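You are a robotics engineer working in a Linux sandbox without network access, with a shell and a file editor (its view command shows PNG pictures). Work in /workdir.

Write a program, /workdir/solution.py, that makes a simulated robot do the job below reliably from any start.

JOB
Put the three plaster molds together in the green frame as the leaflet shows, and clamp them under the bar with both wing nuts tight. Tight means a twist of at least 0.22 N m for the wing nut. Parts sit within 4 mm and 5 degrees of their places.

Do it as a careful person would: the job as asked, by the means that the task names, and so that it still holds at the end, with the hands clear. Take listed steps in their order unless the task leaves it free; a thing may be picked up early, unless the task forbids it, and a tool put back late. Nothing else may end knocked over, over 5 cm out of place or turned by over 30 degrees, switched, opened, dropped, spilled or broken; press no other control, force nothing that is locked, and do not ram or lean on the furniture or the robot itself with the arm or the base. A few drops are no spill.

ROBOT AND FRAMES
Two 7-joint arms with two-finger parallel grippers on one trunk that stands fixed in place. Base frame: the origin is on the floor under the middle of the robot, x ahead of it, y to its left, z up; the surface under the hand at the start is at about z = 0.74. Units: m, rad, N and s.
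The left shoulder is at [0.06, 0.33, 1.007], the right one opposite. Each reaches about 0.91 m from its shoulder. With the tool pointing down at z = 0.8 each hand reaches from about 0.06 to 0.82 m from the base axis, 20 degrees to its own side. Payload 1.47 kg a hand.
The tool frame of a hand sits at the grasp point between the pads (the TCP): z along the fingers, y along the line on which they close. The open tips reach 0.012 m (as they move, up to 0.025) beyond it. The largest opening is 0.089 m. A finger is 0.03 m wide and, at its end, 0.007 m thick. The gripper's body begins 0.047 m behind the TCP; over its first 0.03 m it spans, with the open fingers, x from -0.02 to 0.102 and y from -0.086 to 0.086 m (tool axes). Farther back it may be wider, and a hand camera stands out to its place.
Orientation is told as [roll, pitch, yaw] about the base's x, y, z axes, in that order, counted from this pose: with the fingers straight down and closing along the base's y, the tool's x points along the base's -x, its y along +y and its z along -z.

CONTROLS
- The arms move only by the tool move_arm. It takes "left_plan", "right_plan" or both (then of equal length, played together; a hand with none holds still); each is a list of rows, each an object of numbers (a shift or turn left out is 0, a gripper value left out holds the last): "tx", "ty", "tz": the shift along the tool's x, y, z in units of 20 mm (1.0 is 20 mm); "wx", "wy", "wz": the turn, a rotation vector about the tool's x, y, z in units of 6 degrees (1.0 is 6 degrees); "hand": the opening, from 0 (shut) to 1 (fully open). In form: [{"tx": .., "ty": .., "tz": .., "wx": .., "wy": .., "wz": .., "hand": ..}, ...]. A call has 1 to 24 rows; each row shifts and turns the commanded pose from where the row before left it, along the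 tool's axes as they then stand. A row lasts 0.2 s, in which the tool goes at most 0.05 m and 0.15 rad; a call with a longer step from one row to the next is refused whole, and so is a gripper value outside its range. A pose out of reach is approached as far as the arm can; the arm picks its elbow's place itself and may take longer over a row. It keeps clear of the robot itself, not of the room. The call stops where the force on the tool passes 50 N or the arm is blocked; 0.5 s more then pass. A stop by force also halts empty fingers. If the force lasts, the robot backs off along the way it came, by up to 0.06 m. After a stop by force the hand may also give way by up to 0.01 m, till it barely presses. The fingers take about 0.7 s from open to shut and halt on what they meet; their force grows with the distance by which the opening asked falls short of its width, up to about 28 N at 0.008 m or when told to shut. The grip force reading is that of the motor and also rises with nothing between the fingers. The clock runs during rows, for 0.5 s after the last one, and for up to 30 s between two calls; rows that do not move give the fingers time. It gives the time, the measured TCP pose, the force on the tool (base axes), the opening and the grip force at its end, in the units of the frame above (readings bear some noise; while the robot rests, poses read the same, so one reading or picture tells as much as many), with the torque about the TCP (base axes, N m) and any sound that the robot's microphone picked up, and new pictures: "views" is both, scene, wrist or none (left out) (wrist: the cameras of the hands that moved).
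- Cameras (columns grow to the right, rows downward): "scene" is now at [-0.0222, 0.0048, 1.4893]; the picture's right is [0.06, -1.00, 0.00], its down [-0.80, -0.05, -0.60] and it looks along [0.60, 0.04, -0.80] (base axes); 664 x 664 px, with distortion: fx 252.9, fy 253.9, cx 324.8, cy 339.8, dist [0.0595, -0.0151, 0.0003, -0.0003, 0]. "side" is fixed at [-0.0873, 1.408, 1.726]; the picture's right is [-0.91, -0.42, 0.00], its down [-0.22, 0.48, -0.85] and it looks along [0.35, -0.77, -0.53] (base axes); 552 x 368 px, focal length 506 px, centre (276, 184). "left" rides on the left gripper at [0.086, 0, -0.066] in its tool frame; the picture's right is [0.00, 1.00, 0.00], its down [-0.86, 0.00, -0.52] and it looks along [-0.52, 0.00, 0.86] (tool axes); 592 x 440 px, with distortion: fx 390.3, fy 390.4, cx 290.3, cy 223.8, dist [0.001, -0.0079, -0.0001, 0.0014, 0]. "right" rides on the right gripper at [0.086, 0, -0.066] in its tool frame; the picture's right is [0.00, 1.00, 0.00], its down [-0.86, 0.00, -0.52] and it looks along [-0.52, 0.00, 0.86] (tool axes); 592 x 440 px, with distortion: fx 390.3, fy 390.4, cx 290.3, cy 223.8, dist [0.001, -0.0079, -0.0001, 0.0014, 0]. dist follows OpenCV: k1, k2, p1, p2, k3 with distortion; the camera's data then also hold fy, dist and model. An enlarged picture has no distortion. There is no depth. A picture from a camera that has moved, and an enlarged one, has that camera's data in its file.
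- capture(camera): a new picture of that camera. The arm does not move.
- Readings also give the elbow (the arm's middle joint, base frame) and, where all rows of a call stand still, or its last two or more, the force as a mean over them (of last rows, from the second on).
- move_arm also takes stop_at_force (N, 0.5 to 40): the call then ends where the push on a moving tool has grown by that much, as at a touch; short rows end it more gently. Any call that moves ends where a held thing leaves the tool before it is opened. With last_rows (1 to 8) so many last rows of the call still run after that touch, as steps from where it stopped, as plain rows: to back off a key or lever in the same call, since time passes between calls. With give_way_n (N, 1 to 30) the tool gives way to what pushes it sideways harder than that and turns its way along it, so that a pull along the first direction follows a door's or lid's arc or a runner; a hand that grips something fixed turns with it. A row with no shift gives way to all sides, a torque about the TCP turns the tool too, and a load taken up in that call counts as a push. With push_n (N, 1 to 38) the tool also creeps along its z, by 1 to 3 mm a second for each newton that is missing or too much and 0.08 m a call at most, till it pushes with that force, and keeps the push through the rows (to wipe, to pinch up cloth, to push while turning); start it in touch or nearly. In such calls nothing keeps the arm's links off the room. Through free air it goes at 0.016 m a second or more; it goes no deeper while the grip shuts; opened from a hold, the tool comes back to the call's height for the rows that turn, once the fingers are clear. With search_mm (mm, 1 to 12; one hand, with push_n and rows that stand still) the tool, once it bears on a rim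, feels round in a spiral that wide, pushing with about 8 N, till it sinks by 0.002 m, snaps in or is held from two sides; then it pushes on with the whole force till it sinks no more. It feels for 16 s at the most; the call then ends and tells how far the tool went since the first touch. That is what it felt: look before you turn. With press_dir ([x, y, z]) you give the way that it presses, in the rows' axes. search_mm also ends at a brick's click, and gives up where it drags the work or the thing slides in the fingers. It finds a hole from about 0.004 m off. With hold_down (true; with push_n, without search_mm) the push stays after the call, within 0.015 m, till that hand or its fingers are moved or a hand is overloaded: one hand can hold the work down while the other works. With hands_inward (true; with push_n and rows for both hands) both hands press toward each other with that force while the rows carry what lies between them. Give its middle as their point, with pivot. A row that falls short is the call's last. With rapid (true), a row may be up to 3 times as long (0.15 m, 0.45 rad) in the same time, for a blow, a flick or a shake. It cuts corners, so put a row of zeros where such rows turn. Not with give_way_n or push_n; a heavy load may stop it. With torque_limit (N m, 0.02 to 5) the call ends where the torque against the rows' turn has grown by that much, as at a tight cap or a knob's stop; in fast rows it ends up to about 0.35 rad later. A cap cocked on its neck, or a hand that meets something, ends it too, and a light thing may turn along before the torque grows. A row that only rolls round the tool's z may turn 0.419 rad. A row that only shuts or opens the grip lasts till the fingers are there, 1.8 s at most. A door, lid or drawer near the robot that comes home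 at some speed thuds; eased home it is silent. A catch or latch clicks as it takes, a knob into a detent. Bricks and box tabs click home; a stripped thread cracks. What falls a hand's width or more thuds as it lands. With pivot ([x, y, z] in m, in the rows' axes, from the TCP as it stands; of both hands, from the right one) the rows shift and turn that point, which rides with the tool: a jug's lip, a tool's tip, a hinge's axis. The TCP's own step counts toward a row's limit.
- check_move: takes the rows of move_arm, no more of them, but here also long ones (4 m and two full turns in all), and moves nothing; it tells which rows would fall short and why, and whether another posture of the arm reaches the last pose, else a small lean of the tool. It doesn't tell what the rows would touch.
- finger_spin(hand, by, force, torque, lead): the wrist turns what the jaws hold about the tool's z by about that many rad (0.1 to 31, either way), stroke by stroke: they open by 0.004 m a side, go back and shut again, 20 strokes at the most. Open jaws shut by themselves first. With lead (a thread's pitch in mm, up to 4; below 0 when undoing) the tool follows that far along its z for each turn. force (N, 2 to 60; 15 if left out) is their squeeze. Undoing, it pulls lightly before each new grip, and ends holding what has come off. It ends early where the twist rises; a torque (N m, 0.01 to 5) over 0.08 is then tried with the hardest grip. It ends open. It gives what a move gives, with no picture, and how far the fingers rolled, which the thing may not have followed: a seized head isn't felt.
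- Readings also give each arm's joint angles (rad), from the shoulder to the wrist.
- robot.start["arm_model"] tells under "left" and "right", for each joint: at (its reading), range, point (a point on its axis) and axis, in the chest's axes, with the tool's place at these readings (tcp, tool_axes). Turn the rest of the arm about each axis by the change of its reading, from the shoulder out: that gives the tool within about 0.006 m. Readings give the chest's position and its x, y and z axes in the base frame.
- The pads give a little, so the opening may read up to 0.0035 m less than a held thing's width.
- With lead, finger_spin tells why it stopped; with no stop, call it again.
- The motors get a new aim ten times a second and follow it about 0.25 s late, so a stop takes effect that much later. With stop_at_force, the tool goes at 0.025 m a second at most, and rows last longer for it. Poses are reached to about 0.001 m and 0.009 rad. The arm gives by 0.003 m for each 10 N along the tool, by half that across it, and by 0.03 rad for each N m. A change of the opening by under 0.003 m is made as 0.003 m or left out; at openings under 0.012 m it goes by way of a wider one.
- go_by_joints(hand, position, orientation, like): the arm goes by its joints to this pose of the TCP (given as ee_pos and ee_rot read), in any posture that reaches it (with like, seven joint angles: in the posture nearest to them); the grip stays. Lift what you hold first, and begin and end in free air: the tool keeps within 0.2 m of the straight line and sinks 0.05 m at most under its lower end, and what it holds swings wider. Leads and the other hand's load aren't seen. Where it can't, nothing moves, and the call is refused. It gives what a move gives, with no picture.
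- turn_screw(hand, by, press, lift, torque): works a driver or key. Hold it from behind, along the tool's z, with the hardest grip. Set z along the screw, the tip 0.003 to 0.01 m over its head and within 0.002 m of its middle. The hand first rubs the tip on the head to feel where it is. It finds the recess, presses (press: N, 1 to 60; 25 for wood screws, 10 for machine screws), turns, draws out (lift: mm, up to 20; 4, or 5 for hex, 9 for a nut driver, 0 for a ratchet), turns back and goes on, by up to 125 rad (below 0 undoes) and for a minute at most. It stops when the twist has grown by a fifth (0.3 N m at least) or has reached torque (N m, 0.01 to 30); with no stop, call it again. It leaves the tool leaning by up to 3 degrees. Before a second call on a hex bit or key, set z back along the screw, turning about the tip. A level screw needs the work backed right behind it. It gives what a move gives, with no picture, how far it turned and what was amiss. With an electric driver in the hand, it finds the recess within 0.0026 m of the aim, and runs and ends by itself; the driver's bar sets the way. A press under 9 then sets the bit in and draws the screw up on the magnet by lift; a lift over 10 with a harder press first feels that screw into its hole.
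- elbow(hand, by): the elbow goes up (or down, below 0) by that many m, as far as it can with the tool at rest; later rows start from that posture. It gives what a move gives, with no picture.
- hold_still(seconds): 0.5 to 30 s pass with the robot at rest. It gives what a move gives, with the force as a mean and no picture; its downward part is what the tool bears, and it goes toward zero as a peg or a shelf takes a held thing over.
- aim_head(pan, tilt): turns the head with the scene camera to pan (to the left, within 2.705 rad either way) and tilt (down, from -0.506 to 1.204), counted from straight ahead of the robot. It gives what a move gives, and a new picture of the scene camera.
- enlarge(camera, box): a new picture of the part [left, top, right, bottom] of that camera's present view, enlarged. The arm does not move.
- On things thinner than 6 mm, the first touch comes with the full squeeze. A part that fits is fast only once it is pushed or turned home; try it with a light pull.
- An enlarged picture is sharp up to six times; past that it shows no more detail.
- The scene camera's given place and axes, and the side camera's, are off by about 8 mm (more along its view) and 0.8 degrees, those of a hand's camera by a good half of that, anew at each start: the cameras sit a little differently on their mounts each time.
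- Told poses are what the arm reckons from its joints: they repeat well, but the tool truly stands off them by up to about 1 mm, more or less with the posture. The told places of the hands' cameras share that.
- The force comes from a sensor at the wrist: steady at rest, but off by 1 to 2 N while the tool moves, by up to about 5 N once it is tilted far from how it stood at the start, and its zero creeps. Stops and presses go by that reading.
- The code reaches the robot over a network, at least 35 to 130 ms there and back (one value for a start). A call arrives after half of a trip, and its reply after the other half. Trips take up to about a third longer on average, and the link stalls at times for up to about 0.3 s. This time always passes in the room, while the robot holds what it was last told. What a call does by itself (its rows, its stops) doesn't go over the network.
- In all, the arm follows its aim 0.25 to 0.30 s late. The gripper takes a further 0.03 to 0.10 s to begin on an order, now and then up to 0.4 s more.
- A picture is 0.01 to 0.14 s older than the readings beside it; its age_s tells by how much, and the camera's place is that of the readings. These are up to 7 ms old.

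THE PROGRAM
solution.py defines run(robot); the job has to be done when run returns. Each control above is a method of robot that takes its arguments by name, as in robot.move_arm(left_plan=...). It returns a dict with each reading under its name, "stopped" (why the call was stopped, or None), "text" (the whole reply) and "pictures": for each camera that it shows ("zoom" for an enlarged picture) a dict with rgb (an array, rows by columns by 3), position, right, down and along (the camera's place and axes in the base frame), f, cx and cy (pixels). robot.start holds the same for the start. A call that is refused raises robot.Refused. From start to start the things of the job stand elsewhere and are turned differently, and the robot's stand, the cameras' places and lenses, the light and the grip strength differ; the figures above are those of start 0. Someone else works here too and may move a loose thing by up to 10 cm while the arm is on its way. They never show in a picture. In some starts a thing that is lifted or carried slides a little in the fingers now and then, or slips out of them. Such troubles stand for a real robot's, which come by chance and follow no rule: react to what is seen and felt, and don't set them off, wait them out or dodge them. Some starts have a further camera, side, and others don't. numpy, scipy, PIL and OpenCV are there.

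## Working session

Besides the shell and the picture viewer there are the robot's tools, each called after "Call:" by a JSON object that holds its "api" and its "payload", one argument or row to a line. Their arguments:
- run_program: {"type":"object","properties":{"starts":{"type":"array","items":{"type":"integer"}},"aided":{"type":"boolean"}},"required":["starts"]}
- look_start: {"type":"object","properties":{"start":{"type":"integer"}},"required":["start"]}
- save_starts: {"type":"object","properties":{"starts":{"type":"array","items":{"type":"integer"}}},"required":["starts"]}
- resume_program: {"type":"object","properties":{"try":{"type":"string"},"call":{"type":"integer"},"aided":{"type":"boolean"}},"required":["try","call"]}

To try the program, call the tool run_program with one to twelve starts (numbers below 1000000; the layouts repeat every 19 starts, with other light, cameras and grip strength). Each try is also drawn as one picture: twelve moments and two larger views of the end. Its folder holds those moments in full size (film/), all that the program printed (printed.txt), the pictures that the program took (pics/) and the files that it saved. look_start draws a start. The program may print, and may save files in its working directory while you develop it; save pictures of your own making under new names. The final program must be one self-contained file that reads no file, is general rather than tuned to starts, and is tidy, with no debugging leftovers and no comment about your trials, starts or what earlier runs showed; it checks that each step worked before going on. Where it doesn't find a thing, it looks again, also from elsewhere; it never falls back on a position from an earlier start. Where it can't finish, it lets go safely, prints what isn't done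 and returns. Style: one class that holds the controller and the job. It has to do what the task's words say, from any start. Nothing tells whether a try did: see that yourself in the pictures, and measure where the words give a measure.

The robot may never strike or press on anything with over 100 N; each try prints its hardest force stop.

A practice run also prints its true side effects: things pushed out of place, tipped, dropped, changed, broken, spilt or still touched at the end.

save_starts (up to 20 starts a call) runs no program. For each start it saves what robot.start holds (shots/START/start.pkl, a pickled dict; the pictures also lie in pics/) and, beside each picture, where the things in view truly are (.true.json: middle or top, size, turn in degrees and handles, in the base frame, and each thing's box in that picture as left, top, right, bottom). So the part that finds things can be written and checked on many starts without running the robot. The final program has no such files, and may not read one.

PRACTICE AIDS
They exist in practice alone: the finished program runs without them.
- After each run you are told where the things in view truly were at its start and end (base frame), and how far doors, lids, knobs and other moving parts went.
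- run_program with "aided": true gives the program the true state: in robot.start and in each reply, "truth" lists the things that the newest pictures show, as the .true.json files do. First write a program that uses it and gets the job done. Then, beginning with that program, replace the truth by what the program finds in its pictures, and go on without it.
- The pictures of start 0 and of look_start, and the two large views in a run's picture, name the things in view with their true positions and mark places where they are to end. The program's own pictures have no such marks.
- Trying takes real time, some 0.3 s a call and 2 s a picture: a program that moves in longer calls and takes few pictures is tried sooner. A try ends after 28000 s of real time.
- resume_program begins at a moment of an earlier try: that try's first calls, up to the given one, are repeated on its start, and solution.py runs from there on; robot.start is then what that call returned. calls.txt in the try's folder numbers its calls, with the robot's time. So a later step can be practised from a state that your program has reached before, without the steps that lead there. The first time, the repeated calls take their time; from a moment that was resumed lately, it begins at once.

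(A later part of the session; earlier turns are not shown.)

```bash
cd /workdir; dev/lg runs/016_start2 | grep -v "depths\|poised\|: force" | cut -c1-200 | sed -n 1,400p | awk '/^MOVE nut/{p=1} !p' | grep -v "^  g\|width\|height" | head -120
```

```text
  elbow left 0.014 0.001 [ 11. -50. -21. 127. -16. 100.  -6.] [-19. -45.  -6. 128.  -4.  96. -24.] [-0.13  0.38  1.23] [0.0004 0.1236] 1.3 None
SURVEY t 18.5
  elbow left 0.052 0.003 [-14. -60.  39. 140.  28.  64.  11.] [ 30. -43.  12. 141. -12.  59.  44.] [-0.16  0.24  1.19] [0.0003 0.1146] 1.6 None
  elbow left 0.027 0.003 [ 24. -54. -26. 127. -22. 104.   2.] [-10. -46. -11. 128.  -8.  97. -18.] [-0.12  0.44  1.22] [0.0008 0.1281] 1.4 None
  elbow right 0.038 0.001 [ -9. -45.  48. 129.  17.  60.  31.] [ 41. -26.  13. 129. -20.  61.  61.] [-0.11 -0.26  1.24] [0.0002 0.1146] 1.7 None
mounts {'left': array([ 2.5, -1.2, -2.8,  0.9,  1. ,  3.2]), 'right': array([  1.3,  -1.2,   0.8,  -0.4, -11.1,   0.7])}
    frame [460.3, 50.2, 752.0] yaw -90.0 tilt 0.0
    board [400.7, 50.9, 752.0] yaw -90.0 tilt 0.0
    leaflet [650.4, 73.5, 741.0] yaw -106.0 tilt 0.0
    bar [340.4, 50.2, 761.0] yaw -90.0 tilt 0.0
    collar [506.5, -359.5, 760.9] yaw 160.4 tilt 10.9 R0.81/0.93/2.39
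    collar [348.3, -281.8, 764.0] yaw 65.0 tilt 0.0 R0.83/0.94/2.04
    collar [391.5, -366.5, 752.0] yaw 90.1 tilt 0.0 R0.78/0.91/1.50
    half [265.6, 243.1, 785.0] yaw -67.9 tilt 0.0 R0.77/0.98/3.18
    foot [590.9, 357.9, 757.3] yaw 177.6 tilt 14.7 R0.75/0.99/4.09
    foot [283.2, 354.3, 763.0] yaw 68.8 tilt 0.0 R0.78/0.99/3.11
    foot [400.4, 385.4, 763.0] yaw 90.1 tilt 0.0 R0.67/1.00/3.27
    half [389.5, 285.7, 785.0] yaw 108.3 tilt 0.0 R0.77/0.99/2.44
    half [300.2, -190.0, 785.0] yaw 89.7 tilt 0.0 R0.78/0.94/2.41
    half [411.9, -190.4, 785.0] yaw 102.0 tilt 0.0 R0.82/0.92/2.37
    half [497.5, -180.9, 785.0] yaw -174.6 tilt 0.0 R0.82/0.88/2.93
    half [476.3, 285.7, 785.0] yaw 14.4 tilt 0.0 R0.80/0.89/3.02
    nut [277.7, 3.1, 759.2] yaw 46.8 tilt 119.0 R0.65/0.91/1.28
    nut [232.3, -103.4, 759.2] yaw -39.1 tilt 119.0 R0.50/0.69/1.18
MOVE foot [400.4, 385.4, 763.0] yaw 90.1 tilt 0.0 left final 1.7 w 0.052  lean 0 0 to [0.46  0.05  0.773] t 90.2
  elbow right 0.047 0.001 [ 38. -61. -30. 125. -28. 109.  12.] [-16. -45.  -7. 128.  -5.  96. -22.] [-0.11 -0.49  1.19] [0.0002 0.1146] 1.7 None
  misfit [0.4 0.  0. ]
MOVE foot [590.9, 357.9, 757.3] yaw 177.6 tilt 14.7 left final 3.0 w 0.052  lean 21 15 to [0.461 0.137 0.773] t 156.3
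  misfit [0.7 0.  0.1]
MOVE foot [283.2, 354.3, 763.0] yaw 68.8 tilt 0.0 left final 5.1 w 0.052  lean 0 0 to [ 0.461 -0.038  0.773] t 188.9
  misfit [0.5 0.  0.1]
MOVE half [476.3, 285.7, 785.0] yaw 14.4 tilt 0.0 left final 0.7 w 0.052  lean 0 0 to [0.482 0.137 0.812] t 228.3
  misfit [0.8 0.  0.3]
MOVE half [497.5, -180.9, 785.0] yaw -174.6 tilt 0.0 left final 0.8 w 0.052  lean 0 0 to [0.482 0.05  0.812] t 264.1
  misfit [0.4 0.  0.2]
MOVE half [411.4, -190.8, 785.0] yaw 101.9 tilt 0.0 left final 0.9 w 0.052  lean 0 0 to [ 0.482 -0.039  0.812] t 298.1
  elbow left 0.008 0.0 [ 31.  39.  36.  83. -24.  66. -96.] [  54.   34.    5.   84.   -3.   63. -109.] [0.23 0.19 1.21] [0.0003 0.1812] 1.4 None
  misfit [1.3 0.  0.4]
MOVE half [300.2, -190.0, 785.0] yaw 89.7 tilt 0.0 left final 1.0 w 0.052  lean 0 0 to [0.44  0.05  0.812] t 337.1
  misfit [0.1 0.  0.2]
MOVE half [389.3, 284.6, 785.0] yaw 108.5 tilt 0.0 left final 1.5 w 0.052  lean 0 0 to [0.441 0.137 0.812] t 372.9
  misfit [1.  0.  0.2]
MOVE half [265.6, 243.1, 785.0] yaw -67.9 tilt 0.0 left final 3.2 w 0.052  lean 0 0 to [ 0.441 -0.04   0.812] t 407.1
  elbow left 0.047 0.005 [  63.  -58.  -43.  164.  -38.   70. -106.] [  37.  -47.  -18.  166.  -15.   60. -126.] [-0.01  0.55  1.2 ] [0.0004 0.    ] 1.3 None
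  misfit [1.5 0.  0.6]
MOVE collar [506.5, -359.5, 760.9] yaw 160.4 tilt 10.9 right final 1.1 w 0.052  lean 11 0 to [ 0.462 -0.04   0.853] t 450.9
  off 2.7 0.33
  elbow left 0.011 0.007 [  5. -48. -19. 128. -14.  99. -10.] [ -2. -46. -16. 128. -11.  98. -14.] [-0.12  0.36  1.24] [0.0001 0.    ] 1.1 None
  misfit [1.1 0.  0.1]
MOVE collar [348.3, -281.8, 764.0] yaw 65.0 tilt 0.0 right final 1.8 w 0.052  lean 0 0 to [0.461 0.051 0.853] t 491.8
  misfit [0.8 0.  0.2]
MOVE collar [391.8, -366.2, 752.0] yaw 90.4 tilt 0.0 right final 4.0 w 0.052  lean 15 15 to [0.461 0.138 0.853] t 528.3
  off 2.1 0.37
  misfit [1.1 0.  0.3]
MOVE bar [340.4, 50.2, 761.0] yaw -90.0 tilt 0.0 right final 0.8 w 0.044  lean 0 0 to [0.461 0.05  0.874] t 565.0
  misfit [1.1 0.  0.2]
```

```bash
cd /workdir; awk '/^MOVE nut/{p=1} p' runs/016_start2/log.txt | grep -v "^  frame\|^STATE\|^  revise\|^  regrip\|depths\|saved" | cut -c1-330 | head -190
```

```text
MOVE nut [232.3, -103.4, 759.2] yaw -39.1 tilt 119.0 left park 8.2 w 0.046  lean 1 23 to [ 0.305 -0.105  0.76 ] t 601.4
  glance  nut [233.8, -104.8, 759.2] yaw -32.9 tilt 119.0 e0.62 c0.45 l0.26 moved [ 1.6 -1.3  0.  -0.   0.   6.2] dz -0.0
  floor at -4.7 2.4
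  width 0.0132 0.046 [ 0.6 -1.6  0.4]
  glance  nut [239.7, -85.5, 759.9] yaw -78.9 tilt 99.8 e0.76 c0.73 l0.24 moved [  5.8  19.2   0.7 -19.8  10.2 -47.2] dz -2.9
MOVE nut [239.7, -85.5, 759.9] yaw -78.9 tilt 99.8 left park 5.5 w 0.046  lean 14 66 to [ 0.48  -0.185  0.767] t 648.8
  glance  nut [239.6, -85.6, 759.9] yaw -79.3 tilt 97.3 e0.63 c0.72 l0.26 moved [-0.1 -0.1  0.  -1.5  2.1 -0.9] dz -1.7
  floor at -4.9 2.3
  width 0.0456 0.046 [ 0.5 -0.2  2.3]
  glance held nut [478.9, -185.6, 793.2] yaw 107.7 tilt 26.1 e0.81 c0.64 l0.23 moved [ 0.4 -0.7  0.   2.1  2.8  7.8] dz -0.8
  anew 4.7 [ 0.42  -0.185  0.767] 64
  glance held nut [420.6, -184.7, 791.5] yaw 122.9 tilt 29.3 e0.88 c0.59 l0.23 moved [ 0.5 -0.3  0.   0.6  0.8  2.7] dz -0.1
  stop stopped in row 12 (left hand): force [ 0.4 -0.6  1.3] [0.03 0.07 0.07]
  down at [1.  0.  0.2]
  off 8.2 0.0
  short [ 81.  46.  -4.  86. -62.  77. 134.] [ 84.  47.  -8.  85. -59.  75. 134.] [ 0.38  -0.196  0.841] [ 0.84  0.32 -0.44] t: 694.7 left_ee_pos: [0.384, -0.1944, 0.8481] left_ee_rot: [0.122, 1.106, -2.637] left_contact_force: [0.6, -1.0, 1.1] left_ft_torque: [0.02, 0.12, 0.13] left_gripper_width: 0.0619 left_grasp_force: 0.0 l
  off 8.6 0.0
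  short [ 81.  46.  -5.  86. -62.  77. 134.] [ 84.  47.  -8.  85. -59.  75. 134.] [ 0.38  -0.196  0.841] [ 0.84  0.32 -0.44] t: 696.0 left_ee_pos: [0.3845, -0.1943, 0.8483] left_ee_rot: [0.122, 1.106, -2.637] left_contact_force: [0.4, -0.7, 0.9] left_ft_torque: [0.02, 0.09, 0.08] left_gripper_width: 0.0619 left_grasp_force: 0.1 
LOOK FOR [ 0.42  -0.185  0.764] [] t 696.0
  stop stopped in row 15 (left hand): the force on the tool passed its limit at 63 N (the readings are from after the stop) [-1.9  0.5  6. ] [0.2  0.18 0.08]
  elbow right 0.011 0.001 [  3. -46.  27. 160.  12.  37.  19.] [ 21. -42.   9. 160. -12.  37.  36.] [-0.12 -0.31  1.24] [0.0003 0.    ] 1.3 None
MOVE nut [413.0, -187.7, 764.0] yaw 124.2 tilt 0.0 left final 0.3 w 0.0033  lean 0 0 to [ 0.461 -0.099  0.902] t 717.7
  elbow right 0.012 0.0 [  8. -49. -20. 127. -15. 100.  -8.] [-27. -44.  -2. 128.  -1.  96. -28.] [-0.12 -0.37  1.24] [0.0005 0.213 ] 1.5 None
  glance  nut [413.4, -188.5, 764.0] yaw 124.2 tilt 0.0 e0.79 c0.81 l0.26 moved [ 0.4 -0.8 -0.   0.  -0.  -0. ] dz 0.1
  width 0.004 0.0033 [ 0.2 -0.4 -0.2]
  glance held nut [459.6, -101.9, 912.5] yaw -136.9 tilt 0.3 e0.82 c0.49 l0.08 moved [-1.3 -2.1 -2.2  0.1  0.1  0.1] dz -1.5
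  poised [ 0.1  0.   0.5  0.3 -0.2 -0.1]
  stop stopped in row 10 (left hand): force [ 1.2 -0.9  1.2] [ 0.13  0.15 -0.01]
  height [-0.  -0.3 -1.3 -0.1 -0.2 -0.1]
  thread False [-0.3 -0.1  2.4] 66
  glance held nut [460.9, -101.0, 914.2] yaw -137.3 tilt 1.7 e0.88 c0.50 l0.09 moved [-0.9 -0.5 -2.4 -1.   1.3 -0.1] dz -1.7
  poised [ 0.3  0.5 -0.3  0.2 -0.1  0. ]
  height [-0.5 -0.  -3.7  0.2 -0.1  0. ]
  off 2.4 0.37
  thread False [-0.3  0.7  1.7] 69
  glance held nut [461.1, -100.5, 916.0] yaw -137.0 tilt 0.7 e0.87 c0.53 l0.09 moved [-0.3 -0.2  0.  -0.3  0.4 -0.1] dz -0.1
  poised [ 0.2  0.3 -0.3  0.1 -0.   0.2]
  height [-0.  -1.  -3.8  0.1 -0.   0.2]
  thread False [-0.3  0.1  2.2] 70
  glance held nut [461.7, -101.1, 916.4] yaw -136.9 tilt 0.2 e0.85 c0.52 l0.09 moved [0.2 0.1 0.  0.1 0.  0. ] dz -0.5
  poised [ 0.3 -0.2 -0.9  0.1 -0.   0.4]
  height [ 0.2  0.9 -3.5  0.1 -0.   0.4]
  off 2.1 0.42
  thread False [0.2 0.1 1.9] 70
  glance held nut [461.6, -99.6, 916.4] yaw -136.8 tilt 0.3 e0.83 c0.54 l0.09 moved [-0.4 -0.5  0.  -0.2  0.3  0. ] dz -0.2
  poised [-0.3  0.1 -0.6 -0.   0.3 -0.1]
  height [ 0.8 -0.3 -3.3  0.1 -0.2  0.4]
  off 3.4 0.33
  thread False [-0.4  1.   0.8] 71
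  glance held nut [463.6, -99.9, 914.8] yaw -136.7 tilt 0.7 e0.88 c0.56 l0.09 moved [ 0.4  0.4  0.   0.4 -0.3  0. ] dz -0.4
  poised [-0.1  0.2 -0.3  0.2 -0.1  0. ]
  height [-1.  -0.2 -3.8 -0.3  0.4  0. ]
  off 3.1 0.55
  thread False [-0.2  0.9  1. ] 71
  glance held nut [460.5, -100.5, 915.0] yaw -136.7 tilt 0.9 e0.85 c0.50 l0.09 moved [-0.2 -0.2  0.  -0.3  0.4 -0. ] dz -0.3
  poised [ 0.5  0.2  0.2  0.1 -0.  -0. ]
  height [-0.3 -2.2 -3.7  0.1 -0.  -0. ]
  off 2.2 0.21
  thread False [-0.4  1.   2.1] 71
  glance held nut [462.5, -102.1, 915.3] yaw -136.9 tilt 0.3 e0.84 c0.52 l0.09 moved [ 0.2  0.   0.  -0.1  0.2 -0. ] dz -0.6
  poised [-0.1 -0.6 -0.4  0.1  0.   0.1]
  height [ 0.5  1.9 -3.3 -0.  -0.1  0.1]
  off 3.5 0.26
  thread False [0.6 0.7 0.6] 71
  aside [ 0.465 -0.185  0.764]
  elbow left 0.013 0.001 [  29.   53.   37.   71.  -30.   68. -114.] [  44.   48.   11.   71.   -7.   64. -125.] [0.27 0.18 1.15] [0.0008 0.    ] 1.4 None
  glance held nut [465.8, -186.8, 789.7] yaw -0.2 tilt 0.2 e0.84 c0.28 l0.09 moved [ 0.5 -1.4  0.   0.1 -0.2 -0.1] dz 0.6
  stop stopped in row 14 (left hand): force [ 1.4 -0.5  0.5] [ 0.06  0.18 -0.01]
  down at [ 0.8 -1.8 -4.2]
  glance  nut [462.0, -186.4, 764.0] yaw 0.1 tilt 0.0 e0.80 c0.81 l0.26 moved [-3.  -1.4  0.  -0.   0.   0.1] dz 0.2
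LOOK FOR [ 0.461 -0.099  0.902] [] t 882.8
MOVE nut [461.9, -185.7, 764.0] yaw -0.1 tilt 0.0 left final 0.3 w 0.0033  lean 0 0 to [ 0.461 -0.1    0.902] t 910.3
  glance  nut [461.8, -186.4, 764.0] yaw -0.1 tilt 0.0 e0.83 c0.81 l0.25 moved [-0.1 -0.8 -0.   0.   0.   0. ] dz 0.0
  width 0.004 0.0033 [-0.3 -0.2 -0.4]
  glance held nut [461.3, -100.6, 914.2] yaw -137.2 tilt 1.1 e0.89 c0.55 l0.08 moved [-0.2 -0.8  0.   0.6 -0.5  0. ] dz 0.4
  poised [-0.1  0.2  0.5  0.1 -0.2  0.1]
  stop stopped in row 8 (left hand): force [ 1.3 -0.6  0. ] [ 0.05  0.26 -0.02]
  height [-1.  -0.5 -0.   0.1 -0.1 -0. ]
  off 4.0 0.16
  thread False [0. 0. 0.] 61
  off 3.3 0.37
  glance held nut [460.6, -101.0, 912.5] yaw -136.9 tilt 2.2 e0.87 c0.49 l0.09 moved [-1.5 -1.4 -2.6 -1.2  1.5 -0. ] dz -1.9
  poised [-0.6  0.3 -0.1 -0.  -0.4 -0.1]
  stop stopped in row 10 (left hand): force [ 1.1 -0.3  0.4] [ 0.06  0.13 -0.01]
  height [ 0.2 -0.1 -1.6 -0.1  0.1 -0.1]
  off 3.6 0.33
  thread False [0.  0.5 0.4] 63
  glance held nut [460.4, -101.0, 912.6] yaw -137.3 tilt 1.4 e0.84 c0.48 l0.09 moved [-1.2 -1.  -2.2 -0.7  0.9  0. ] dz -1.5
  poised [ 0.1  0.4 -0.2 -0.1 -0.2  0.1]
  height [ 0.3 -1.  -3.7 -0.1 -0.2  0.1]
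  off 4.5 0.37
  thread False [-0.7  1.6 -0.2] 65
  glance held nut [462.0, -100.6, 914.4] yaw -137.6 tilt 0.5 e0.88 c0.59 l0.07 moved [-0.1  0.2  0.   0.4 -0.3 -0. ] dz -0.0
  poised [ 0.1  0.4  0.   0.  -0.2  0.3]
  height [ 0.3  0.8 -3.7 -0.   0.3 -0.2]
  off 2.9 0.31
  thread False [-0.5  0.3  1.2] 65
  glance held nut [461.3, -99.2, 915.1] yaw -137.6 tilt 0.5 e0.88 c0.51 l0.09 moved [ 0.3 -0.2  0.  -0.2  0.3 -0.1] dz -0.3
  poised [-0.3 -0.5 -0.4  0.1 -0.1  0.3]
  height [ 1.6  0.4 -3.5 -0.3  0.  -0.3]
  off 2.2 0.46
  thread False [-0.4  1.1  2.1] 67
  glance held nut [462.5, -99.8, 915.6] yaw -137.8 tilt 0.4 e0.88 c0.51 l0.09 moved [-0.3 -0.1  0.  -0.   0.2  0. ] dz -0.3
  poised [ 0.   0.1 -1.2  0.2  0.3  0.1]
  height [-1.   0.4 -3.6  0.3 -0.2  0.1]
  off 2.4 0.41
  thread False [-0.6  1.1  1.9] 68
  glance held nut [460.7, -99.4, 915.9] yaw -137.5 tilt 0.7 e0.90 c0.55 l0.08 moved [-0.1  0.3  0.   0.4 -0.4  0. ] dz 0.0
  poised [ 0.1 -0.6 -0.4  0.1  0.2 -0.1]
  stop stopped in row 10 (left hand): force [ 0.9 -0.2  0.5] [ 0.03  0.21 -0.01]
  height [ 0.5 -2.1 -3.8  0.1 -0.  -0.1]
  off 3.1 0.42
  thread False [0.2 0.6 1. ] 69
  glance held nut [462.2, -101.8, 915.5] yaw -137.8 tilt 0.3 e0.87 c0.50 l0.09 moved [ 0.4  0.1  0.  -0.1  0.2 -0. ] dz -0.7
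  poised [-0.   0.5  0.2 -0.2  0.1  0.1]
  height [ 0.1  1.6 -3.5  0.3  0.2  0.1]
  off 3.1 0.0
  thread False [0.  0.2 0.9] 69
  aside [ 0.46  -0.185  0.764]
  elbow left 0.012 0.0 [  29.   52.   35.   73.  -28.   66. -114.] [  51.   46.    1.   74.    0.   62. -128.] [0.27 0.18 1.16] [0.0003 0.1146] 1.4 None
  glance held nut [460.6, -185.7, 789.5] yaw 0.0 tilt 0.1 e0.84 c0.29 l0.09 moved [ 0.5 -1.1  0.   0.1 -0.  -0. ] dz 0.5
  down at [ 0.4 -1.1 -4.8]
  glance  nut [456.6, -185.6, 764.0] yaw -0.1 tilt 0.0 e0.80 c0.81 l0.26 moved [-3.4 -0.6  0.  -0.   0.  -0.1] dz -0.0
LOOK FOR [ 0.461 -0.1    0.902] [] t 1083.6
  elbow left 0.009 0.005 [  3. -48. -18. 127. -13.  99. -11.] [ -4. -46. -14. 127. -10.  98. -15.] [-0.12  0.36  1.24] [0.0002 0.1146] 1.0 None
MOVE nut [456.4, -184.8, 764.0] yaw -0.5 tilt 0.0 left final 0.3 w 0.0033  lean 0 0 to [ 0.461 -0.1    0.902] t 1112.2
  elbow right 0.009 0.005 [  2. -47. -17. 128. -13.  98. -12.] [ -5. -46. -14. 128. -10.  97. -16.] [-0.12 -0.35  1.24] [0.0004 0.0573] 1.0 None
  glance  nut [456.4, -185.8, 764.0] yaw -0.1 tilt 0.0 e0.77 c0.85 l0.25 moved [ 0.  -1.  -0.   0.   0.   0.4] dz -0.0
  width 0.004 0.0033 [ 0.7 -0.2 -0.1]
  glance held nut [459.5, -101.0, 911.4] yaw 42.9 tilt 0.8 e0.86 c0.49 l0.08 moved [-1.3 -2.1 -2.4 -0.4  0.6 -0. ] dz -1.7
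  poised [ 0.4  0.2 -0.  -0.2  0.   0.2]
  stop stopped in row 10 (left hand): force [ 1.7 -0.5  0.4] [ 0.07  0.26 -0.01]
  height [ 0.  -0.1 -1.7 -0.1  0.1  0.2]
  off 3.4 0.34
  thread False [-0.3  0.5  0.7] 72
  glance held nut [460.0, -100.3, 914.0] yaw 43.2 tilt 0.7 e0.87 c0.50 l0.08 moved [-0.8 -0.5 -1.7 -0.3  0.4  0. ] dz -1.0
  poised [ 0.2  0.4  0.8  0.  -0.   0. ]
  height [-0.3 -0.4 -3.   0.  -0.   0. ]
  off 3.2 0.31
  thread False [-0.6  0.3  0.9] 72
  glance held nut [460.1, -99.8, 915.3] yaw 43.1 tilt 0.4 e0.86 c0.58 l0.06 moved [-0.4 -0.   0.  -0.2  0.3 -0. ] dz -0.3
  poised [ 0.5  0.2  0.  -0.2  0.3 -0. ]
  height [-0.3 -1.2 -3.2 -0.1 -0.2 -0. ]
  off 2.8 0.24
  thread False [0.  1.2 1.5] 72
  glance held nut [460.9, -100.8, 915.6] yaw 42.9 tilt 0.3 e0.84 c0.50 l0.09 moved [ 0.5  0.   0.  -0.1  0.2 -0.1] dz -0.7
  poised [ 0.   0.5 -1.1  0.2  0.2 -0.1]
  height [-0.1  0.9 -3.  -0.3 -0.3  0.3]
  off 2.0 0.29
  thread False [-0.4  0.1  2. ] 72
  glance held nut [460.6, -98.2, 915.7] yaw 43.0 tilt 0.1 e0.82 c0.46 l0.09 moved [-0.   0.1  0.  -0.1  0.2  0.1] dz -0.6
  poised [-0.2 -0.  -0.8 -0.1 -0.  -0.2]
  height [ 0.8 -0.3 -3.  -0.2  0.1 -0.2]
  off 3.7 0.28
  thread False [-1.   1.7  0.9] 72
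  glance held nut [462.0, -98.7, 916.0] yaw 43.2 tilt 0.3 e0.84 c0.55 l0.07 moved [-0.1  0.2  0.  -0.2  0.2 -0. ] dz -0.0
  poised [ 0.2 -0.4  0.6 -0.1 -0.2 -0. ]
  height [-0.7 -0.2 -3.1 -0.1 -0.2 -0. ]
  stop stopped in row 4 (left hand): force [ 2.  -0.9  1. ] [0.03 0.28 0.  ]
  thread True [0. 0. 0.] 72
  off 2.5 0.22
  glance  nut [461.1, -100.1, 895.8] yaw -137.0 tilt 0.9 e0.81 c0.83 l0.25 moved [-0.  -1.   0.5 -0.4  0.7 -0.2] dz 0.0
MOVE nut [277.3, 3.9, 759.2] yaw 46.7 tilt 119.0 right park 8.3 w 0.046  lean 19 2 to [0.305 0.005 0.76 ] t 1290.7
  glance  nut [278.1, 3.5, 759.2] yaw 46.8 tilt 119.0 e0.72 c0.81 l0.25 moved [ 0.8 -0.4 -0.   0.   0.   0.1] dz 0.2
  stop stopped in row 12 (right hand): force [ 0.5 -1.5  0.9] [ 0.19  0.05 -0.03]
  floor at -2.4 2.2
  width 0.046 0.046 [-0.1  0.7 -0. ]
  glance held nut [306.1, 4.9, 785.5] yaw 0.8 tilt 94.0 e0.87 c0.55 l0.25 moved [ 0.7 -0.1  0.  -3.5 -1.7  0.6] dz 0.9
  stop stopped in row 11 (right hand): force [ 0.6 -1.4  0.6] [0.23 0.07 0.01]
  down at [0.9 0.  0.8]
  glance  nut [304.7, 4.8, 759.9] yaw 3.1 tilt 97.3 e0.67 c0.80 l0.26 moved [ -0.3  -0.2  -0.2   0.3 -11.5   3.1] dz -0.6
MOVE nut [304.7, 4.8, 759.9] yaw 3.1 tilt 97.3 left park 5.2 w 0.046  lean 14 66 to [ 0.485 -0.185  0.767] t 1339.1
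  elbow right 0.011 0.007 [  6. -48. -19. 127. -14.  99.  -9.] [ -1. -47. -16. 128. -12.  98. -13.] [-0.12 -0.37  1.24] [0.0003 0.    ] 1.1 None
  glance  nut [304.7, 4.7, 759.9] yaw 1.6 tilt 97.3 e0.67 c0.71 l0.26 moved [ 0.  -0.1  0.  -0.   0.  -1.5] dz -0.6
  stop stopped in row 12 (left hand): force [ 1.7 -0.3  0.7] [0.06 0.27 0.02]
  floor at -4.0 2.3
  width 0.0456 0.046 [ 0.5 -0.8  1.4]
  glance held nut [484.3, -185.5, 792.0] yaw 109.5 tilt 26.3 e0.89 c0.61 l0.23 moved [ 0.6 -0.6  0.   4.1  3.   9.7] dz -0.5
  stop stopped in row 12 (left hand): force [ 2.  -1.1  0.6] [0.07 0.09 0.13]
  down at [-0.4 -0.5  0.5]
  glance  nut [477.9, -186.9, 764.0] yaw 110.6 tilt 0.0 e0.71 c0.61 l0.26 moved [ -6.7  -1.4  -3.3   4.4 -25.9   0.1] dz 1.1
MOVE nut [477.9, -186.9, 764.0] yaw 110.6 tilt 0.0 left final 0.8 w 0.0033  lean 0 0 to [0.462 0.2   0.902] t 1387.6
  elbow left 0.015 0.002 [ 26.  52.  43.  67. -34.  74.  -2.] [ 41.  45.  17.  68. -12.  68. -12.] [0.27 0.19 1.16] [0.0005 0.1146] 1.3 None
  glance  nut [477.9, -186.4, 764.0] yaw 110.5 tilt 0.0 e0.81 c0.79 l0.25 moved [-0.   0.5  0.  -0.   0.  -0.1] dz 0.2
  width 0.004 0.0033 [ 0.  -1.1 -0.4]
  glance held nut [461.1, 197.7, 914.9] yaw -108.4 tilt 0.1 e0.85 c0.34 l0.09 moved [ 0.3 -1.5  0.  -0.1  0.1 -0.2] dz 1.3
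  poised [0.4 0.3 0.7 0.  0.  0. ]
  stop stopped in row 8 (left hand): force [ 1.2 -0.5  0.4] [0.07 0.28 0.01]
  height [-1.1 -0.6 -0.1 -0.   0.   0. ]
  stop stopped in row 5 (left hand): force [ 1.6 -0.3 -0.3] [0.01 0.34 0.  ]
```

```bash
cd /workdir; awk '/^DRAW/{p=1} p' runs/016_start2/log.txt | grep -v "^STATE\|^  revise\|depths\|saved" | cut -c1-200; grep regrip runs/016_start2/log.txt | head -20
```

```text
DRAW nut [460.6, 200.6, 895.8] yaw 72.4 tilt 0.1 left 0.1 t 1492.0
  frame 0.71 0.71 frame [461.7, 49.6, 752.0] yaw -90.3 tilt 0.0
  glance  nut [460.9, 199.5, 896.1] yaw 73.0 tilt 0.7 e0.84 c0.83 l0.25 moved [ 0.3 -1.1  0.3  0.6  0.5  0.6] dz 0.0
  width 0.004 0.0033 [-0.3  0.1 -0.7]
  twist 0.1 88.3 wanting 0.12 now 0.05 0.004 [ 2.  -3.6  0.2] 152
  twist 0.1 176.4 wanting 0.05 now 0.04 0.004 [ 1.9 -3.8  0. ] 65
  regrip 0.004 [ 1.9 -0.4  0.5] [ 0.05  0.27 -0.02] [0.4607 0.2012 0.9232]
  twist 0.1 264.3 wanting 0.11 now 0.04 0.004 [ 4.3 -2.4  0. ] 156
  twist 0.1 352.6 wanting 0.06 now 0.05 0.004 [ 1.9 -3.3 -0.2] 69
  regrip 0.004 [ 1.5 -0.5  0.1] [0.08 0.28 0.01] [0.4604 0.2008 0.9228]
  twist 0.1 441.0 wanting 0.08 now 0.05 0.004 [ 2.  -3.1  0.1] 160
  twist 0.1 529.0 wanting 0.05 now 0.05 0.004 [ 2.  -2.8  0.1] 72
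  regrip 0.004 [ 1.1 -0.2 -0.1] [0.03 0.29 0.01] [0.4604 0.2006 0.9231]
  twist 0.1 616.8 wanting 0.08 now 0.04 0.004 [ 2.  -0.3 -0.1] 164
  stop stopped in row 4 (left hand): the torque grew by the amount asked [ 1.9 -0.6 -0.2] [ 0.    0.29 -0.04]
  twist 0.1 635.7 wanting 0.06 now -0.03 0.004 [ 1.9 -0.6 -0.2] 145
DRAW nut [461.3, -99.6, 895.3] yaw -136.8 tilt 1.7 left 0.12 t 1556.4
  frame 0.73 0.73 frame [461.9, 49.6, 752.0] yaw -90.2 tilt 0.0
  glance  nut [460.6, -100.6, 895.6] yaw -136.8 tilt 1.4 e0.86 c0.85 l0.26 moved [-0.8 -1.   0.3  0.6  1.  -0.1] dz 0.0
  width 0.004 0.0033 [ 0.1 -0.5  0.2]
  twist 0.12 33.2 wanting 0.12 now 0.01 0.004 [ 1.6 -0.3  0.2] 219
  twist 0.12 66.2 wanting 0.11 now 0.03 0.004 [ 2.2 -2.9 -3.1] 188
  twist 0.12 99.3 wanting 0.09 now 0.03 0.004 [-0.2 -2.4 -2.7] 157
  twist 0.12 132.3 wanting 0.09 now 0.04 0.004 [ 0.3 -3.1 -3. ] 126
  twist 0.12 165.3 wanting 0.08 now 0.03 0.004 [-1.3 -2.5 -2.5] 96
  twist 0.12 198.4 wanting 0.09 now 0.01 0.004 [-2.2 -2.6 -2.6] 65
  twist 0.12 231.3 wanting 0.11 now 0.03 0.004 [-3.5  0.5 -2.2] 35
  regrip 0.004 [ 2.3 -2.4  0.8] [-0.03  0.26  0.02] [ 0.4613 -0.1001  0.9224]
  twist 0.12 264.5 wanting 0.11 now 0.05 0.004 [ 3.1 -3.9  0.1] 171
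  twist 0.12 297.5 wanting 0.07 now 0.03 0.004 [ 1.8 -4.6  0. ] 140
  twist 0.12 330.6 wanting 0.09 now 0.02 0.004 [-0.3 -4.5  0.3] 109
  twist 0.12 363.4 wanting 0.1 now 0.03 0.004 [-0.8 -1.5  1. ] 79
  twist 0.12 396.6 wanting 0.09 now 0.03 0.004 [-2.1 -1.4  1.2] 48
  twist 0.12 429.7 wanting 0.09 now 0.02 0.004 [-3.7  1.7  1.3] 18
  regrip 0.004 [ 2.6 -2.2 -0.1] [-0.05  0.32  0.  ] [ 0.4608 -0.1001  0.9221]
  twist 0.12 462.7 wanting 0.13 now 0.03 0.004 [ 0.3 -1.9 -0.2] 154
  twist 0.12 495.8 wanting 0.09 now 0.03 0.004 [ 0.  -1.5  0.6] 122
  twist 0.12 528.7 wanting 0.09 now 0.01 0.004 [ 0.6 -4.  -0.1] 92
  twist 0.12 561.8 wanting 0.11 now 0.05 0.004 [-1.9 -1.6 -0.1] 61
  twist 0.12 594.6 wanting 0.07 now 0.1 0.004 [-2.8 -0.9 -0.2] 32
  regrip 0.004 [ 2.   0.1 -0.2] [0.01 0.31 0.03] [ 0.4609 -0.0998  0.9222]
  stop stopped in row 5 (left hand): the torque grew by the amount asked [ 1.9 -0.2  0.2] [ 0.05  0.29 -0.08]
  twist 0.12 605.9 wanting 0.1 now -0.09 0.004 [ 1.9 -0.2  0.2] 188
DRAW nut [460.1, 200.4, 896.1] yaw 128.3 tilt 0.2 left 0.2 t 1649.4
  frame 0.7 0.7 frame [462.1, 49.8, 752.0] yaw -90.1 tilt 0.0
  glance  nut [461.3, 199.9, 895.8] yaw 128.2 tilt 0.3 e0.80 c0.82 l0.25 moved [ 1.2 -0.6 -0.4  0.6 -0.1 -0.2] dz 0.0
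  width 0.004 0.0033 [ 0.3 -0.5 -0.4]
  twist 0.2 33.2 wanting 0.18 now 0.08 0.004 [ 2.3 -0.2  0. ] 81
  stop stopped in row 12 (left hand): the torque grew by the amount asked [ 2.1  0.3 -0.2] [-0.07  0.31 -0.06]
  twist 0.2 60.6 wanting 0.12 now -0.07 0.004 [ 2.1  0.3 -0.2] 54
DRAW nut [462.3, -99.6, 895.2] yaw 158.3 tilt 1.7 left 0.32 t 1673.7
  frame 0.61 0.61 frame [462.0, 50.0, 752.0] yaw -90.1 tilt 0.0
  glance  nut [461.3, -100.1, 895.0] yaw 158.3 tilt 0.7 e0.81 c0.85 l0.25 moved [-0.9 -0.5 -0.2 -0.3  1.   0. ] dz 0.0
  width 0.004 0.0033 [ 0.5  0.6 -0.5]
  stop stopped in row 8 (left hand): the torque grew by the amount asked [ 1.8 -0.5  0.5] [ 0.16  0.47 -0.18]
  twist 0.32 16.4 wanting 0.39 now -0.18 0.004 [ 1.8 -0.5  0.5] 169
DRAW nut [460.7, 201.0, 896.3] yaw 68.1 tilt 0.1 left 0.32 t 1693.7
  frame 0.69 0.69 frame [462.1, 50.1, 752.0] yaw -90.2 tilt 0.0
  glance  nut [461.3, 201.0, 896.3] yaw 67.9 tilt 0.3 e0.85 c0.83 l0.26 moved [ 0.6 -0.  -0.   0.2 -0.1 -0.2] dz 0.0
  width 0.004 0.0033 [-0.9 -0.3  0.1]
  stop stopped in row 7 (left hand): the torque grew by the amount asked [ 1.9 -0.5  0.4] [ 0.    0.37 -0.01]
  twist 0.32 16.1 wanting 0.29 now -0.02 0.004 [ 1.9 -0.5  0.4] 219
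DRAW nut [462.0, -100.4, 895.6] yaw 141.8 tilt 1.7 left 0.32 t 1714.5
  frame 0.68 0.68 frame [462.1, 50.4, 752.0] yaw -90.1 tilt 0.0
  glance  nut [461.7, -100.0, 895.4] yaw 141.6 tilt 0.8 e0.79 c0.83 l0.24 moved [-0.4  0.4 -0.2 -0.2  0.9 -0.2] dz 0.0
  width 0.004 0.0033 [ 1.1  0.1 -0.2]
  stop stopped in row 3 (left hand): the torque grew by the amount asked [ 2.5 -1.7  0.3] [ 0.08  0.33 -0.28]
  twist 0.32 1.6 wanting 0.4 now -0.28 0.004 [ 2.5 -1.7  0.3] 166
  off 2.9 0.34
END t 1740.4
  regrip 0.004 [ 1.1  0.2 -0.1] [ 0.07  0.26 -0.02] [ 0.4592 -0.101   0.9285]
  regrip 0.004 [ 3.2 -1.1 -0.3] [ 0.02  0.25 -0.04] [ 0.4594 -0.1007  0.9275]
  regrip 0.004 [1.2 0.  0.1] [ 0.06  0.26 -0.02] [ 0.4594 -0.1005  0.9265]
  regrip 0.004 [2.1 0.6 0. ] [ 0.04  0.24 -0.04] [ 0.4593 -0.1005  0.9256]
  regrip 0.004 [ 1.7 -0.5  0.4] [ 0.02  0.25 -0.01] [ 0.459  -0.1009  0.9247]
  regrip 0.004 [ 1.7 -0.4  0.9] [0.08 0.29 0.03] [ 0.4592 -0.1007  0.924 ]
  regrip 0.004 [0.2 1.  2.5] [ 0.04  0.24 -0.01] [ 0.4595 -0.1003  0.9239]
  regrip 0.004 [0.9 0.3 2.5] [ 0.02  0.34 -0.01] [ 0.4593 -0.1009  0.9232]
  regrip 0.004 [1.8 0.  0. ] [0.03 0.27 0.03] [0.4602 0.1998 0.9284]
  regrip 0.004 [ 1.2 -0.4  0.3] [ 0.02  0.31 -0.01] [0.4599 0.1995 0.9278]
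  regrip 0.004 [ 1.9 -0.4  0.2] [0.06 0.28 0.04] [0.4601 0.1999 0.9264]
  regrip 0.004 [ 2.1 -0.1 -0.1] [0.03 0.28 0.  ] [0.4601 0.1998 0.9254]
  regrip 0.004 [0.5 0.3 0.3] [ 0.06  0.33 -0.03] [0.4599 0.1996 0.9243]
  regrip 0.004 [ 1.7 -0.5 -0.1] [0.08 0.26 0.02] [0.4601 0.1998 0.924 ]
  regrip 0.004 [ 1.3 -0.2  2.2] [0.08 0.25 0.01] [0.46   0.1994 0.9238]
  regrip 0.004 [0.3 0.1 3. ] [ 0.07  0.22 -0.01] [0.46   0.1995 0.9235]
  regrip 0.004 [ 1.9 -0.4  0.5] [ 0.05  0.27 -0.02] [0.4607 0.2012 0.9232]
  regrip 0.004 [ 1.5 -0.5  0.1] [0.08 0.28 0.01] [0.4604 0.2008 0.9228]
  regrip 0.004 [ 1.1 -0.2 -0.1] [0.03 0.29 0.01] [0.4604 0.2006 0.9231]
  regrip 0.004 [ 2.3 -2.4  0.8] [-0.03  0.26  0.02] [ 0.4613 -0.1001  0.9224]
```

```bash
cd /workdir; grep "^MOVE\|^LOOK\|^SURV\|^DRAW\|short\|thread\|misfit\|aside\|anew\|forget\|found\|neighbour\|limit\|blocked\|left the" runs/016_start3/log.txt | cut -c1-170 | awk '/thread False/{n++; next} {if(n){print "  (thread False x" n ")"; n=0} print}'; awk '/^DRAW/{p=1} p' runs/016_start3/log.txt | grep -v "^STATE\|^  revise\|depths\|regrip" | cut -c1-200 | tail -42
```

```text
SURVEY t 18.4
MOVE foot [410.1, 325.8, 763.0] yaw 76.7 tilt 0.0 left final 1.7 w 0.052  lean 0 0 to [ 0.46  -0.     0.773] t 90.7
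  misfit [1.2 0.  0. ]
MOVE foot [572.2, 325.7, 761.6] yaw 70.2 tilt 13.1 left final 3.2 w 0.052  lean 13 0 to [0.462 0.087 0.773] t 156.2
  misfit [0.6 0.  0.3]
MOVE foot [277.1, 369.1, 763.0] yaw 113.3 tilt 0.0 left final 4.4 w 0.052  lean 30 30 to [ 0.461 -0.089  0.773] t 190.2
  short [ 32.  70.  17.  24.   8. 115.  43.] [ 31.  62.  11.  40.  11. 107.  39.] [ 0.501 -0.09   0.875] [-0.59  0.01 -0.81] t: 257.4 left_ee_pos: [0.4821, -0.0885, 0.881
  short [ 32.  70.  17.  23.   8. 116.  43.] [ 31.  62.  11.  40.  11. 107.  39.] [ 0.501 -0.09   0.875] [-0.59  0.01 -0.81] t: 259.4 left_ee_pos: [0.4811, -0.088, 0.8894
LOOK FOR [ 0.463 -0.09   0.775] ['collar'] t 259.4
  short [24. 19. 21. 98. 11. 87. 42.] [-30. -44.   0. 128.   0.  96. -30.] [0.27 0.45 1.12] [-0.  0. -1.] t: 264.3 left_ee_pos: [0.3535, -0.0232, 0.9423] left_ee_rot: [-0
  misfit [7.2 2.7 3.6]
MOVE foot [467.2, -88.7, 775.7] yaw 89.2 tilt 3.6 left final 2.7 w 0.052  lean 11 15 to [ 0.46  -0.088  0.773] t 287.7
  misfit [4.6 2.3 3. ]
MOVE foot [466.0, -88.5, 775.3] yaw 90.0 tilt 3.0 left final 2.3 w 0.052  lean 12 15 to [ 0.462 -0.089  0.773] t 332.3
  misfit [0.4 0.  0.1]
MOVE half [422.3, -215.3, 785.0] yaw 169.6 tilt 0.0 right final 0.7 w 0.052  lean 0 0 to [ 0.483 -0.09   0.812] t 359.6
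  misfit [1.2 0.  0.5]
MOVE half [400.7, 239.3, 785.0] yaw -90.0 tilt 0.0 left final 0.8 w 0.052  lean 0 0 to [0.482 0.088 0.812] t 454.0
  misfit [2.6 0.  0.6]
MOVE half [473.5, 246.5, 785.0] yaw 169.7 tilt 0.0 left final 1.2 w 0.052  lean 0 0 to [ 0.483 -0.002  0.812] t 520.3
  neighbour half [486.3, -90.0, 812.9] yaw -91.0 tilt 0.9 R0.44/0.14/0.36
  neighbour half [485.1, -89.0, 814.5] yaw -91.1 tilt 0.9 R0.42/0.39/0.76
  misfit [0.5 0.  0.5]
MOVE half [314.4, 239.1, 785.0] yaw -9.3 tilt 0.0 left final 2.2 w 0.052  lean 0 0 to [0.44  0.088 0.812] t 559.8
  misfit [0.7 0.  0.3]
MOVE half [277.3, -232.4, 785.0] yaw 81.1 tilt 0.0 right final 3.0 w 0.052  lean 15 15 to [ 0.44  -0.003  0.812] t 597.3
  misfit [0.3 0.  0.2]
MOVE half [609.2, -311.9, 766.0] yaw 147.9 tilt 90.0 right park 6.0 w 0.043  lean 45 45 to [ 0.485 -0.31   0.785] t 639.8
MOVE half [609.8, -311.4, 766.0] yaw 126.4 tilt 90.0 right park 6.2 w 0.043  lean 45 45 to [ 0.485 -0.31   0.785] t 666.3
MOVE half [485.0, -311.4, 785.0] yaw 139.8 tilt 0.0 right final 1.0 w 0.052  lean 0 0 to [ 0.44  -0.088  0.812] t 704.4
  neighbour half [481.8, -88.3, 813.7] yaw -91.9 tilt 0.3 R0.44/0.99/0.30
  neighbour half [481.4, -88.5, 813.7] yaw -92.0 tilt 0.4 R0.43/0.98/0.32
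  neighbour half [481.2, -88.2, 814.1] yaw -91.7 tilt 0.6 R0.37/0.98/0.41
  aside [ 0.435 -0.245  0.785]
LOOK FOR [ 0.44  -0.088  0.812] ['collar'] t 747.8
MOVE half [435.5, -245.1, 785.0] yaw 0.2 tilt 0.0 right final 2.2 w 0.052  lean 0 0 to [ 0.438 -0.088  0.812] t 766.9
  neighbour half [477.2, -87.8, 813.0] yaw -91.5 tilt 0.7 R0.29/0.84/0.48
  aside [ 0.455 -0.245  0.785]
LOOK FOR [ 0.438 -0.088  0.812] ['collar'] t 811.9
MOVE half [455.1, -244.9, 785.0] yaw 0.1 tilt 0.0 right final 3.7 w 0.052  lean 0 0 to [ 0.438 -0.087  0.812] t 830.9
  aside [ 0.445 -0.245  0.785]
LOOK FOR [ 0.438 -0.087  0.812] ['collar'] t 875.2
MOVE half [479.6, -87.2, 813.6] yaw -90.5 tilt 4.5 right final 0.7 w 0.052  lean 5 0 to [ 0.482 -0.088  0.812] t 892.2
  misfit [0.6 0.  0.1]
MOVE half [445.9, -246.6, 785.0] yaw 59.8 tilt 0.0 right final 0.9 w 0.052  lean 0 0 to [ 0.44  -0.087  0.812] t 934.8
  misfit [0.8 0.  0.1]
MOVE collar [397.8, -432.6, 757.7] yaw 129.4 tilt 6.9 right final 1.3 w 0.052  lean 7 0 to [ 0.461 -0.088  0.853] t 970.0
  misfit [1.7 0.  0. ]
MOVE collar [299.1, -427.5, 757.9] yaw 2.5 tilt 7.9 right final 2.5 w 0.052  lean 8 0 to [ 0.461 -0.     0.853] t 1001.4
  misfit [1.4 0.  0. ]
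SURVEY t 1037.6
  found collar [547.2, -359.4, 764.0] yaw 124.7 tilt 0.0 R0.87/0.46/2.64
MOVE collar [547.2, -359.4, 764.0] yaw 124.7 tilt 0.0 right final 1.0 w 0.052  lean 0 0 to [0.462 0.087 0.853] t 1119.9
  misfit [1.  0.  0.3]
MOVE bar [340.6, -1.0, 762.8] yaw -90.1 tilt 3.0 left final 0.9 w 0.044  lean 3 0 to [0.461 0.001 0.874] t 1167.2
  misfit [1.3 0.  0. ]
MOVE nut [253.3, 40.1, 759.2] yaw 135.0 tilt 119.0 right park 8.3 w 0.046  lean 19 2 to [0.305 0.05  0.76 ] t 1209.0
MOVE nut [304.4, 49.4, 759.9] yaw 41.0 tilt 97.3 left park 5.6 w 0.046  lean 17 61 to [ 0.34  -0.175  0.767] t 1259.0
MOVE nut [265.1, -18.3, 759.2] yaw 151.2 tilt 119.0 left park 9.2 w 0.046  lean 54 31 to [ 0.305 -0.035  0.767] t 1296.7
  anew 3.4 [ 0.305 -0.035  0.767] 30
MOVE nut [288.3, -37.8, 764.0] yaw 97.1 tilt 0.0 left final 0.5 w 0.0033  lean 0 0 to [ 0.461 -0.151  0.902] t 1338.4
  stop stopped in row 4 (left hand): the held thing left the tool [ 0.3 -0.8  0.6] [0.13 0.05 0.  ]
  forget nut [287.7, -38.5, 764.0] yaw 96.9 tilt 0.0 R0.68/0.91/1.29
LOOK FOR [ 0.291 -0.04   0.866] ['nut'] t 1359.1
  found nut [288.0, -37.6, 764.0] yaw 96.8 tilt 0.0 R0.68/0.81/0.68
MOVE nut [288.0, -37.6, 764.0] yaw 96.8 tilt 0.0 left final 0.5 w 0.0033  lean 0 0 to [ 0.461 -0.15   0.902] t 1386.0
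  thread True [0.  0.1 0. ] 76
MOVE nut [298.8, 47.4, 759.9] yaw -20.9 tilt 97.3 left park 5.6 w 0.046  lean 17 61 to [ 0.305 -0.185  0.767] t 1499.8
MOVE nut [298.4, 53.0, 759.9] yaw -81.6 tilt 97.3 right park 5.8 w 0.046  lean 44 31 to [0.305 0.055 0.767] t 1525.0
  anew 2.1 [0.305 0.055 0.767] 28
MOVE nut [304.8, 67.4, 764.0] yaw -10.0 tilt 0.0 right final 0.4 w 0.0033  lean 0 0 to [0.462 0.149 0.902] t 1583.6
  thread True [0. 0. 0.] 59
DRAW nut [459.9, 149.7, 895.3] yaw 139.9 tilt 0.2 right 0.1 t 1683.8
DRAW nut [460.2, -148.3, 895.1] yaw 39.9 tilt 1.6 left 0.12 t 1745.1
DRAW nut [462.0, 148.7, 895.5] yaw -174.4 tilt 0.1 right 0.2 t 1840.3
DRAW nut [459.7, -148.7, 894.9] yaw -169.6 tilt 1.6 left 0.32 t 1878.8
LOOK FOR [ 0.46  -0.149  0.895] [] t 1901.3
LOOK FOR [ 0.46  -0.149  0.895] [] t 1942.5
LOOK FOR [ 0.46  -0.149  0.895] [] t 1984.0
  twist 0.12 296.9 wanting 0.09 now 0.03 0.0039 [-2.6  1.5  1.2] 139
  twist 0.12 330.0 wanting 0.09 now 0.04 0.0039 [-2.8  0.4  0.9] 108
  twist 0.12 362.9 wanting 0.08 now 0.04 0.0039 [-2.4 -0.9  1. ] 77
  twist 0.12 395.7 wanting 0.08 now 0.04 0.0039 [-3.  -0.3  1.3] 46
  twist 0.12 428.9 wanting 0.08 now 0.04 0.0039 [-3.8  2.3  2. ] 15
  twist 0.12 462.1 wanting 0.09 now 0.03 0.0039 [-1.2  0.4  1.1] 153
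  twist 0.12 494.9 wanting 0.09 now 0.04 0.0039 [-2.7  2.4  1.1] 122
  twist 0.12 528.0 wanting 0.08 now 0.05 0.0039 [-3.   0.7  1. ] 91
  twist 0.12 561.1 wanting 0.07 now 0.07 0.0039 [-2.8  0.8  1. ] 60
  stop stopped in row 4 (left hand): the torque grew by the amount asked [-0.7 -0.6  1. ] [ 0.1   0.01 -0.09]
  twist 0.12 569.8 wanting 0.05 now -0.1 0.0039 [-0.7 -0.6  1. ] 52
DRAW nut [462.0, 148.7, 895.5] yaw -174.4 tilt 0.1 right 0.2 t 1840.3
  off 2.9 0.27
  elbow right 0.006 0.0 [ 26.  36.  39.  66. -22.  84.  55.] [43. 32. 10. 67. -5. 82. 47.] [ 0.23 -0.21  1.22] [0.0005 0.    ] 1.3 None
  frame 0.29 0.74 frame [460.8, -0.1, 752.0] yaw -89.8 tilt 0.0
  glance  nut [460.7, 150.0, 895.6] yaw -174.4 tilt 0.2 e0.90 c0.83 l0.26 moved [-1.3  1.4  0.1 -0.4 -0.1 -0. ] dz 0.0
  saved g124
  width 0.0039 0.0033 [ 0.3 -0.1 -0.5]
  twist 0.2 33.0 wanting 0.18 now 0.09 0.0039 [ 0.3 -0.2  0.5] 71
  stop stopped in row 11 (right hand): the torque grew by the amount asked [ 0.2 -0.5  0.5] [ 0.13  0.11 -0.12]
  twist 0.2 59.3 wanting 0.11 now -0.14 0.0039 [ 0.2 -0.5  0.5] 47
DRAW nut [459.7, -148.7, 894.9] yaw -169.6 tilt 1.6 left 0.32 t 1878.8
  elbow right 0.018 0.002 [ 15. -51. -23. 127. -18. 101.  -4.] [-15. -45.  -8. 128.  -6.  96. -21.] [-0.12 -0.4   1.23] [0.0003 0.    ] 1.4 None
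  elbow left 0.013 0.002 [ 20.  41.  52.  66. -33.  87.  77.] [ 35.  33.  25.  67. -15.  83.  69.] [0.25 0.22 1.21] [0.0008 0.    ] 1.4 None
  frame 0.33 0.33 frame [461.4, -0.1, 752.0] yaw -89.9 tilt 0.0
  glance  nut [462.3, -151.1, 894.9] yaw -170.1 tilt 1.0 e0.86 c0.85 l0.24 moved [ 2.6 -2.4 -0.  -0.8  0.2 -0.5] dz 0.0
  saved g125
LOOK FOR [ 0.46  -0.149  0.895] [] t 1901.3
  frame 0.57 0.57 frame [461.3, 0.0, 752.0] yaw -89.8 tilt 0.0
  frame 0.37 0.37 frame [461.9, 0.0, 752.0] yaw -90.1 tilt 0.0
  glance  nut [462.2, -151.0, 894.9] yaw -170.3 tilt 1.1 e0.88 c0.84 l0.24 moved [ 2.  -2.5 -0.1 -0.7  0.1 -0.6] dz 0.0
  saved g126
LOOK FOR [ 0.46  -0.149  0.895] [] t 1942.5
  frame 0.57 0.57 frame [461.3, 0.2, 752.0] yaw -89.9 tilt 0.0
  elbow right 0.007 0.006 [ -0. -47. -16. 128. -12.  98. -13.] [ -3. -46. -15. 128. -10.  98. -15.] [-0.12 -0.34  1.24] [0.0001 0.    ] 1.0 None
  frame 0.37 0.37 frame [461.9, 0.0, 752.0] yaw -90.1 tilt 0.0
  glance  nut [462.2, -151.2, 894.7] yaw -170.0 tilt 1.1 e0.84 c0.85 l0.23 moved [ 2.2 -2.8 -0.2 -0.8  0.1 -0.3] dz 0.0
  saved g127
LOOK FOR [ 0.46  -0.149  0.895] [] t 1984.0
  frame 0.57 0.57 frame [461.4, 0.0, 752.0] yaw -89.8 tilt 0.0
  elbow right 0.009 0.006 [  4. -48. -18. 127. -13.  99. -10.] [ -2. -47. -15. 128. -11.  98. -14.] [-0.12 -0.36  1.24] [0.0004 0.128 ] 1.0 None
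END t 2015.5
```

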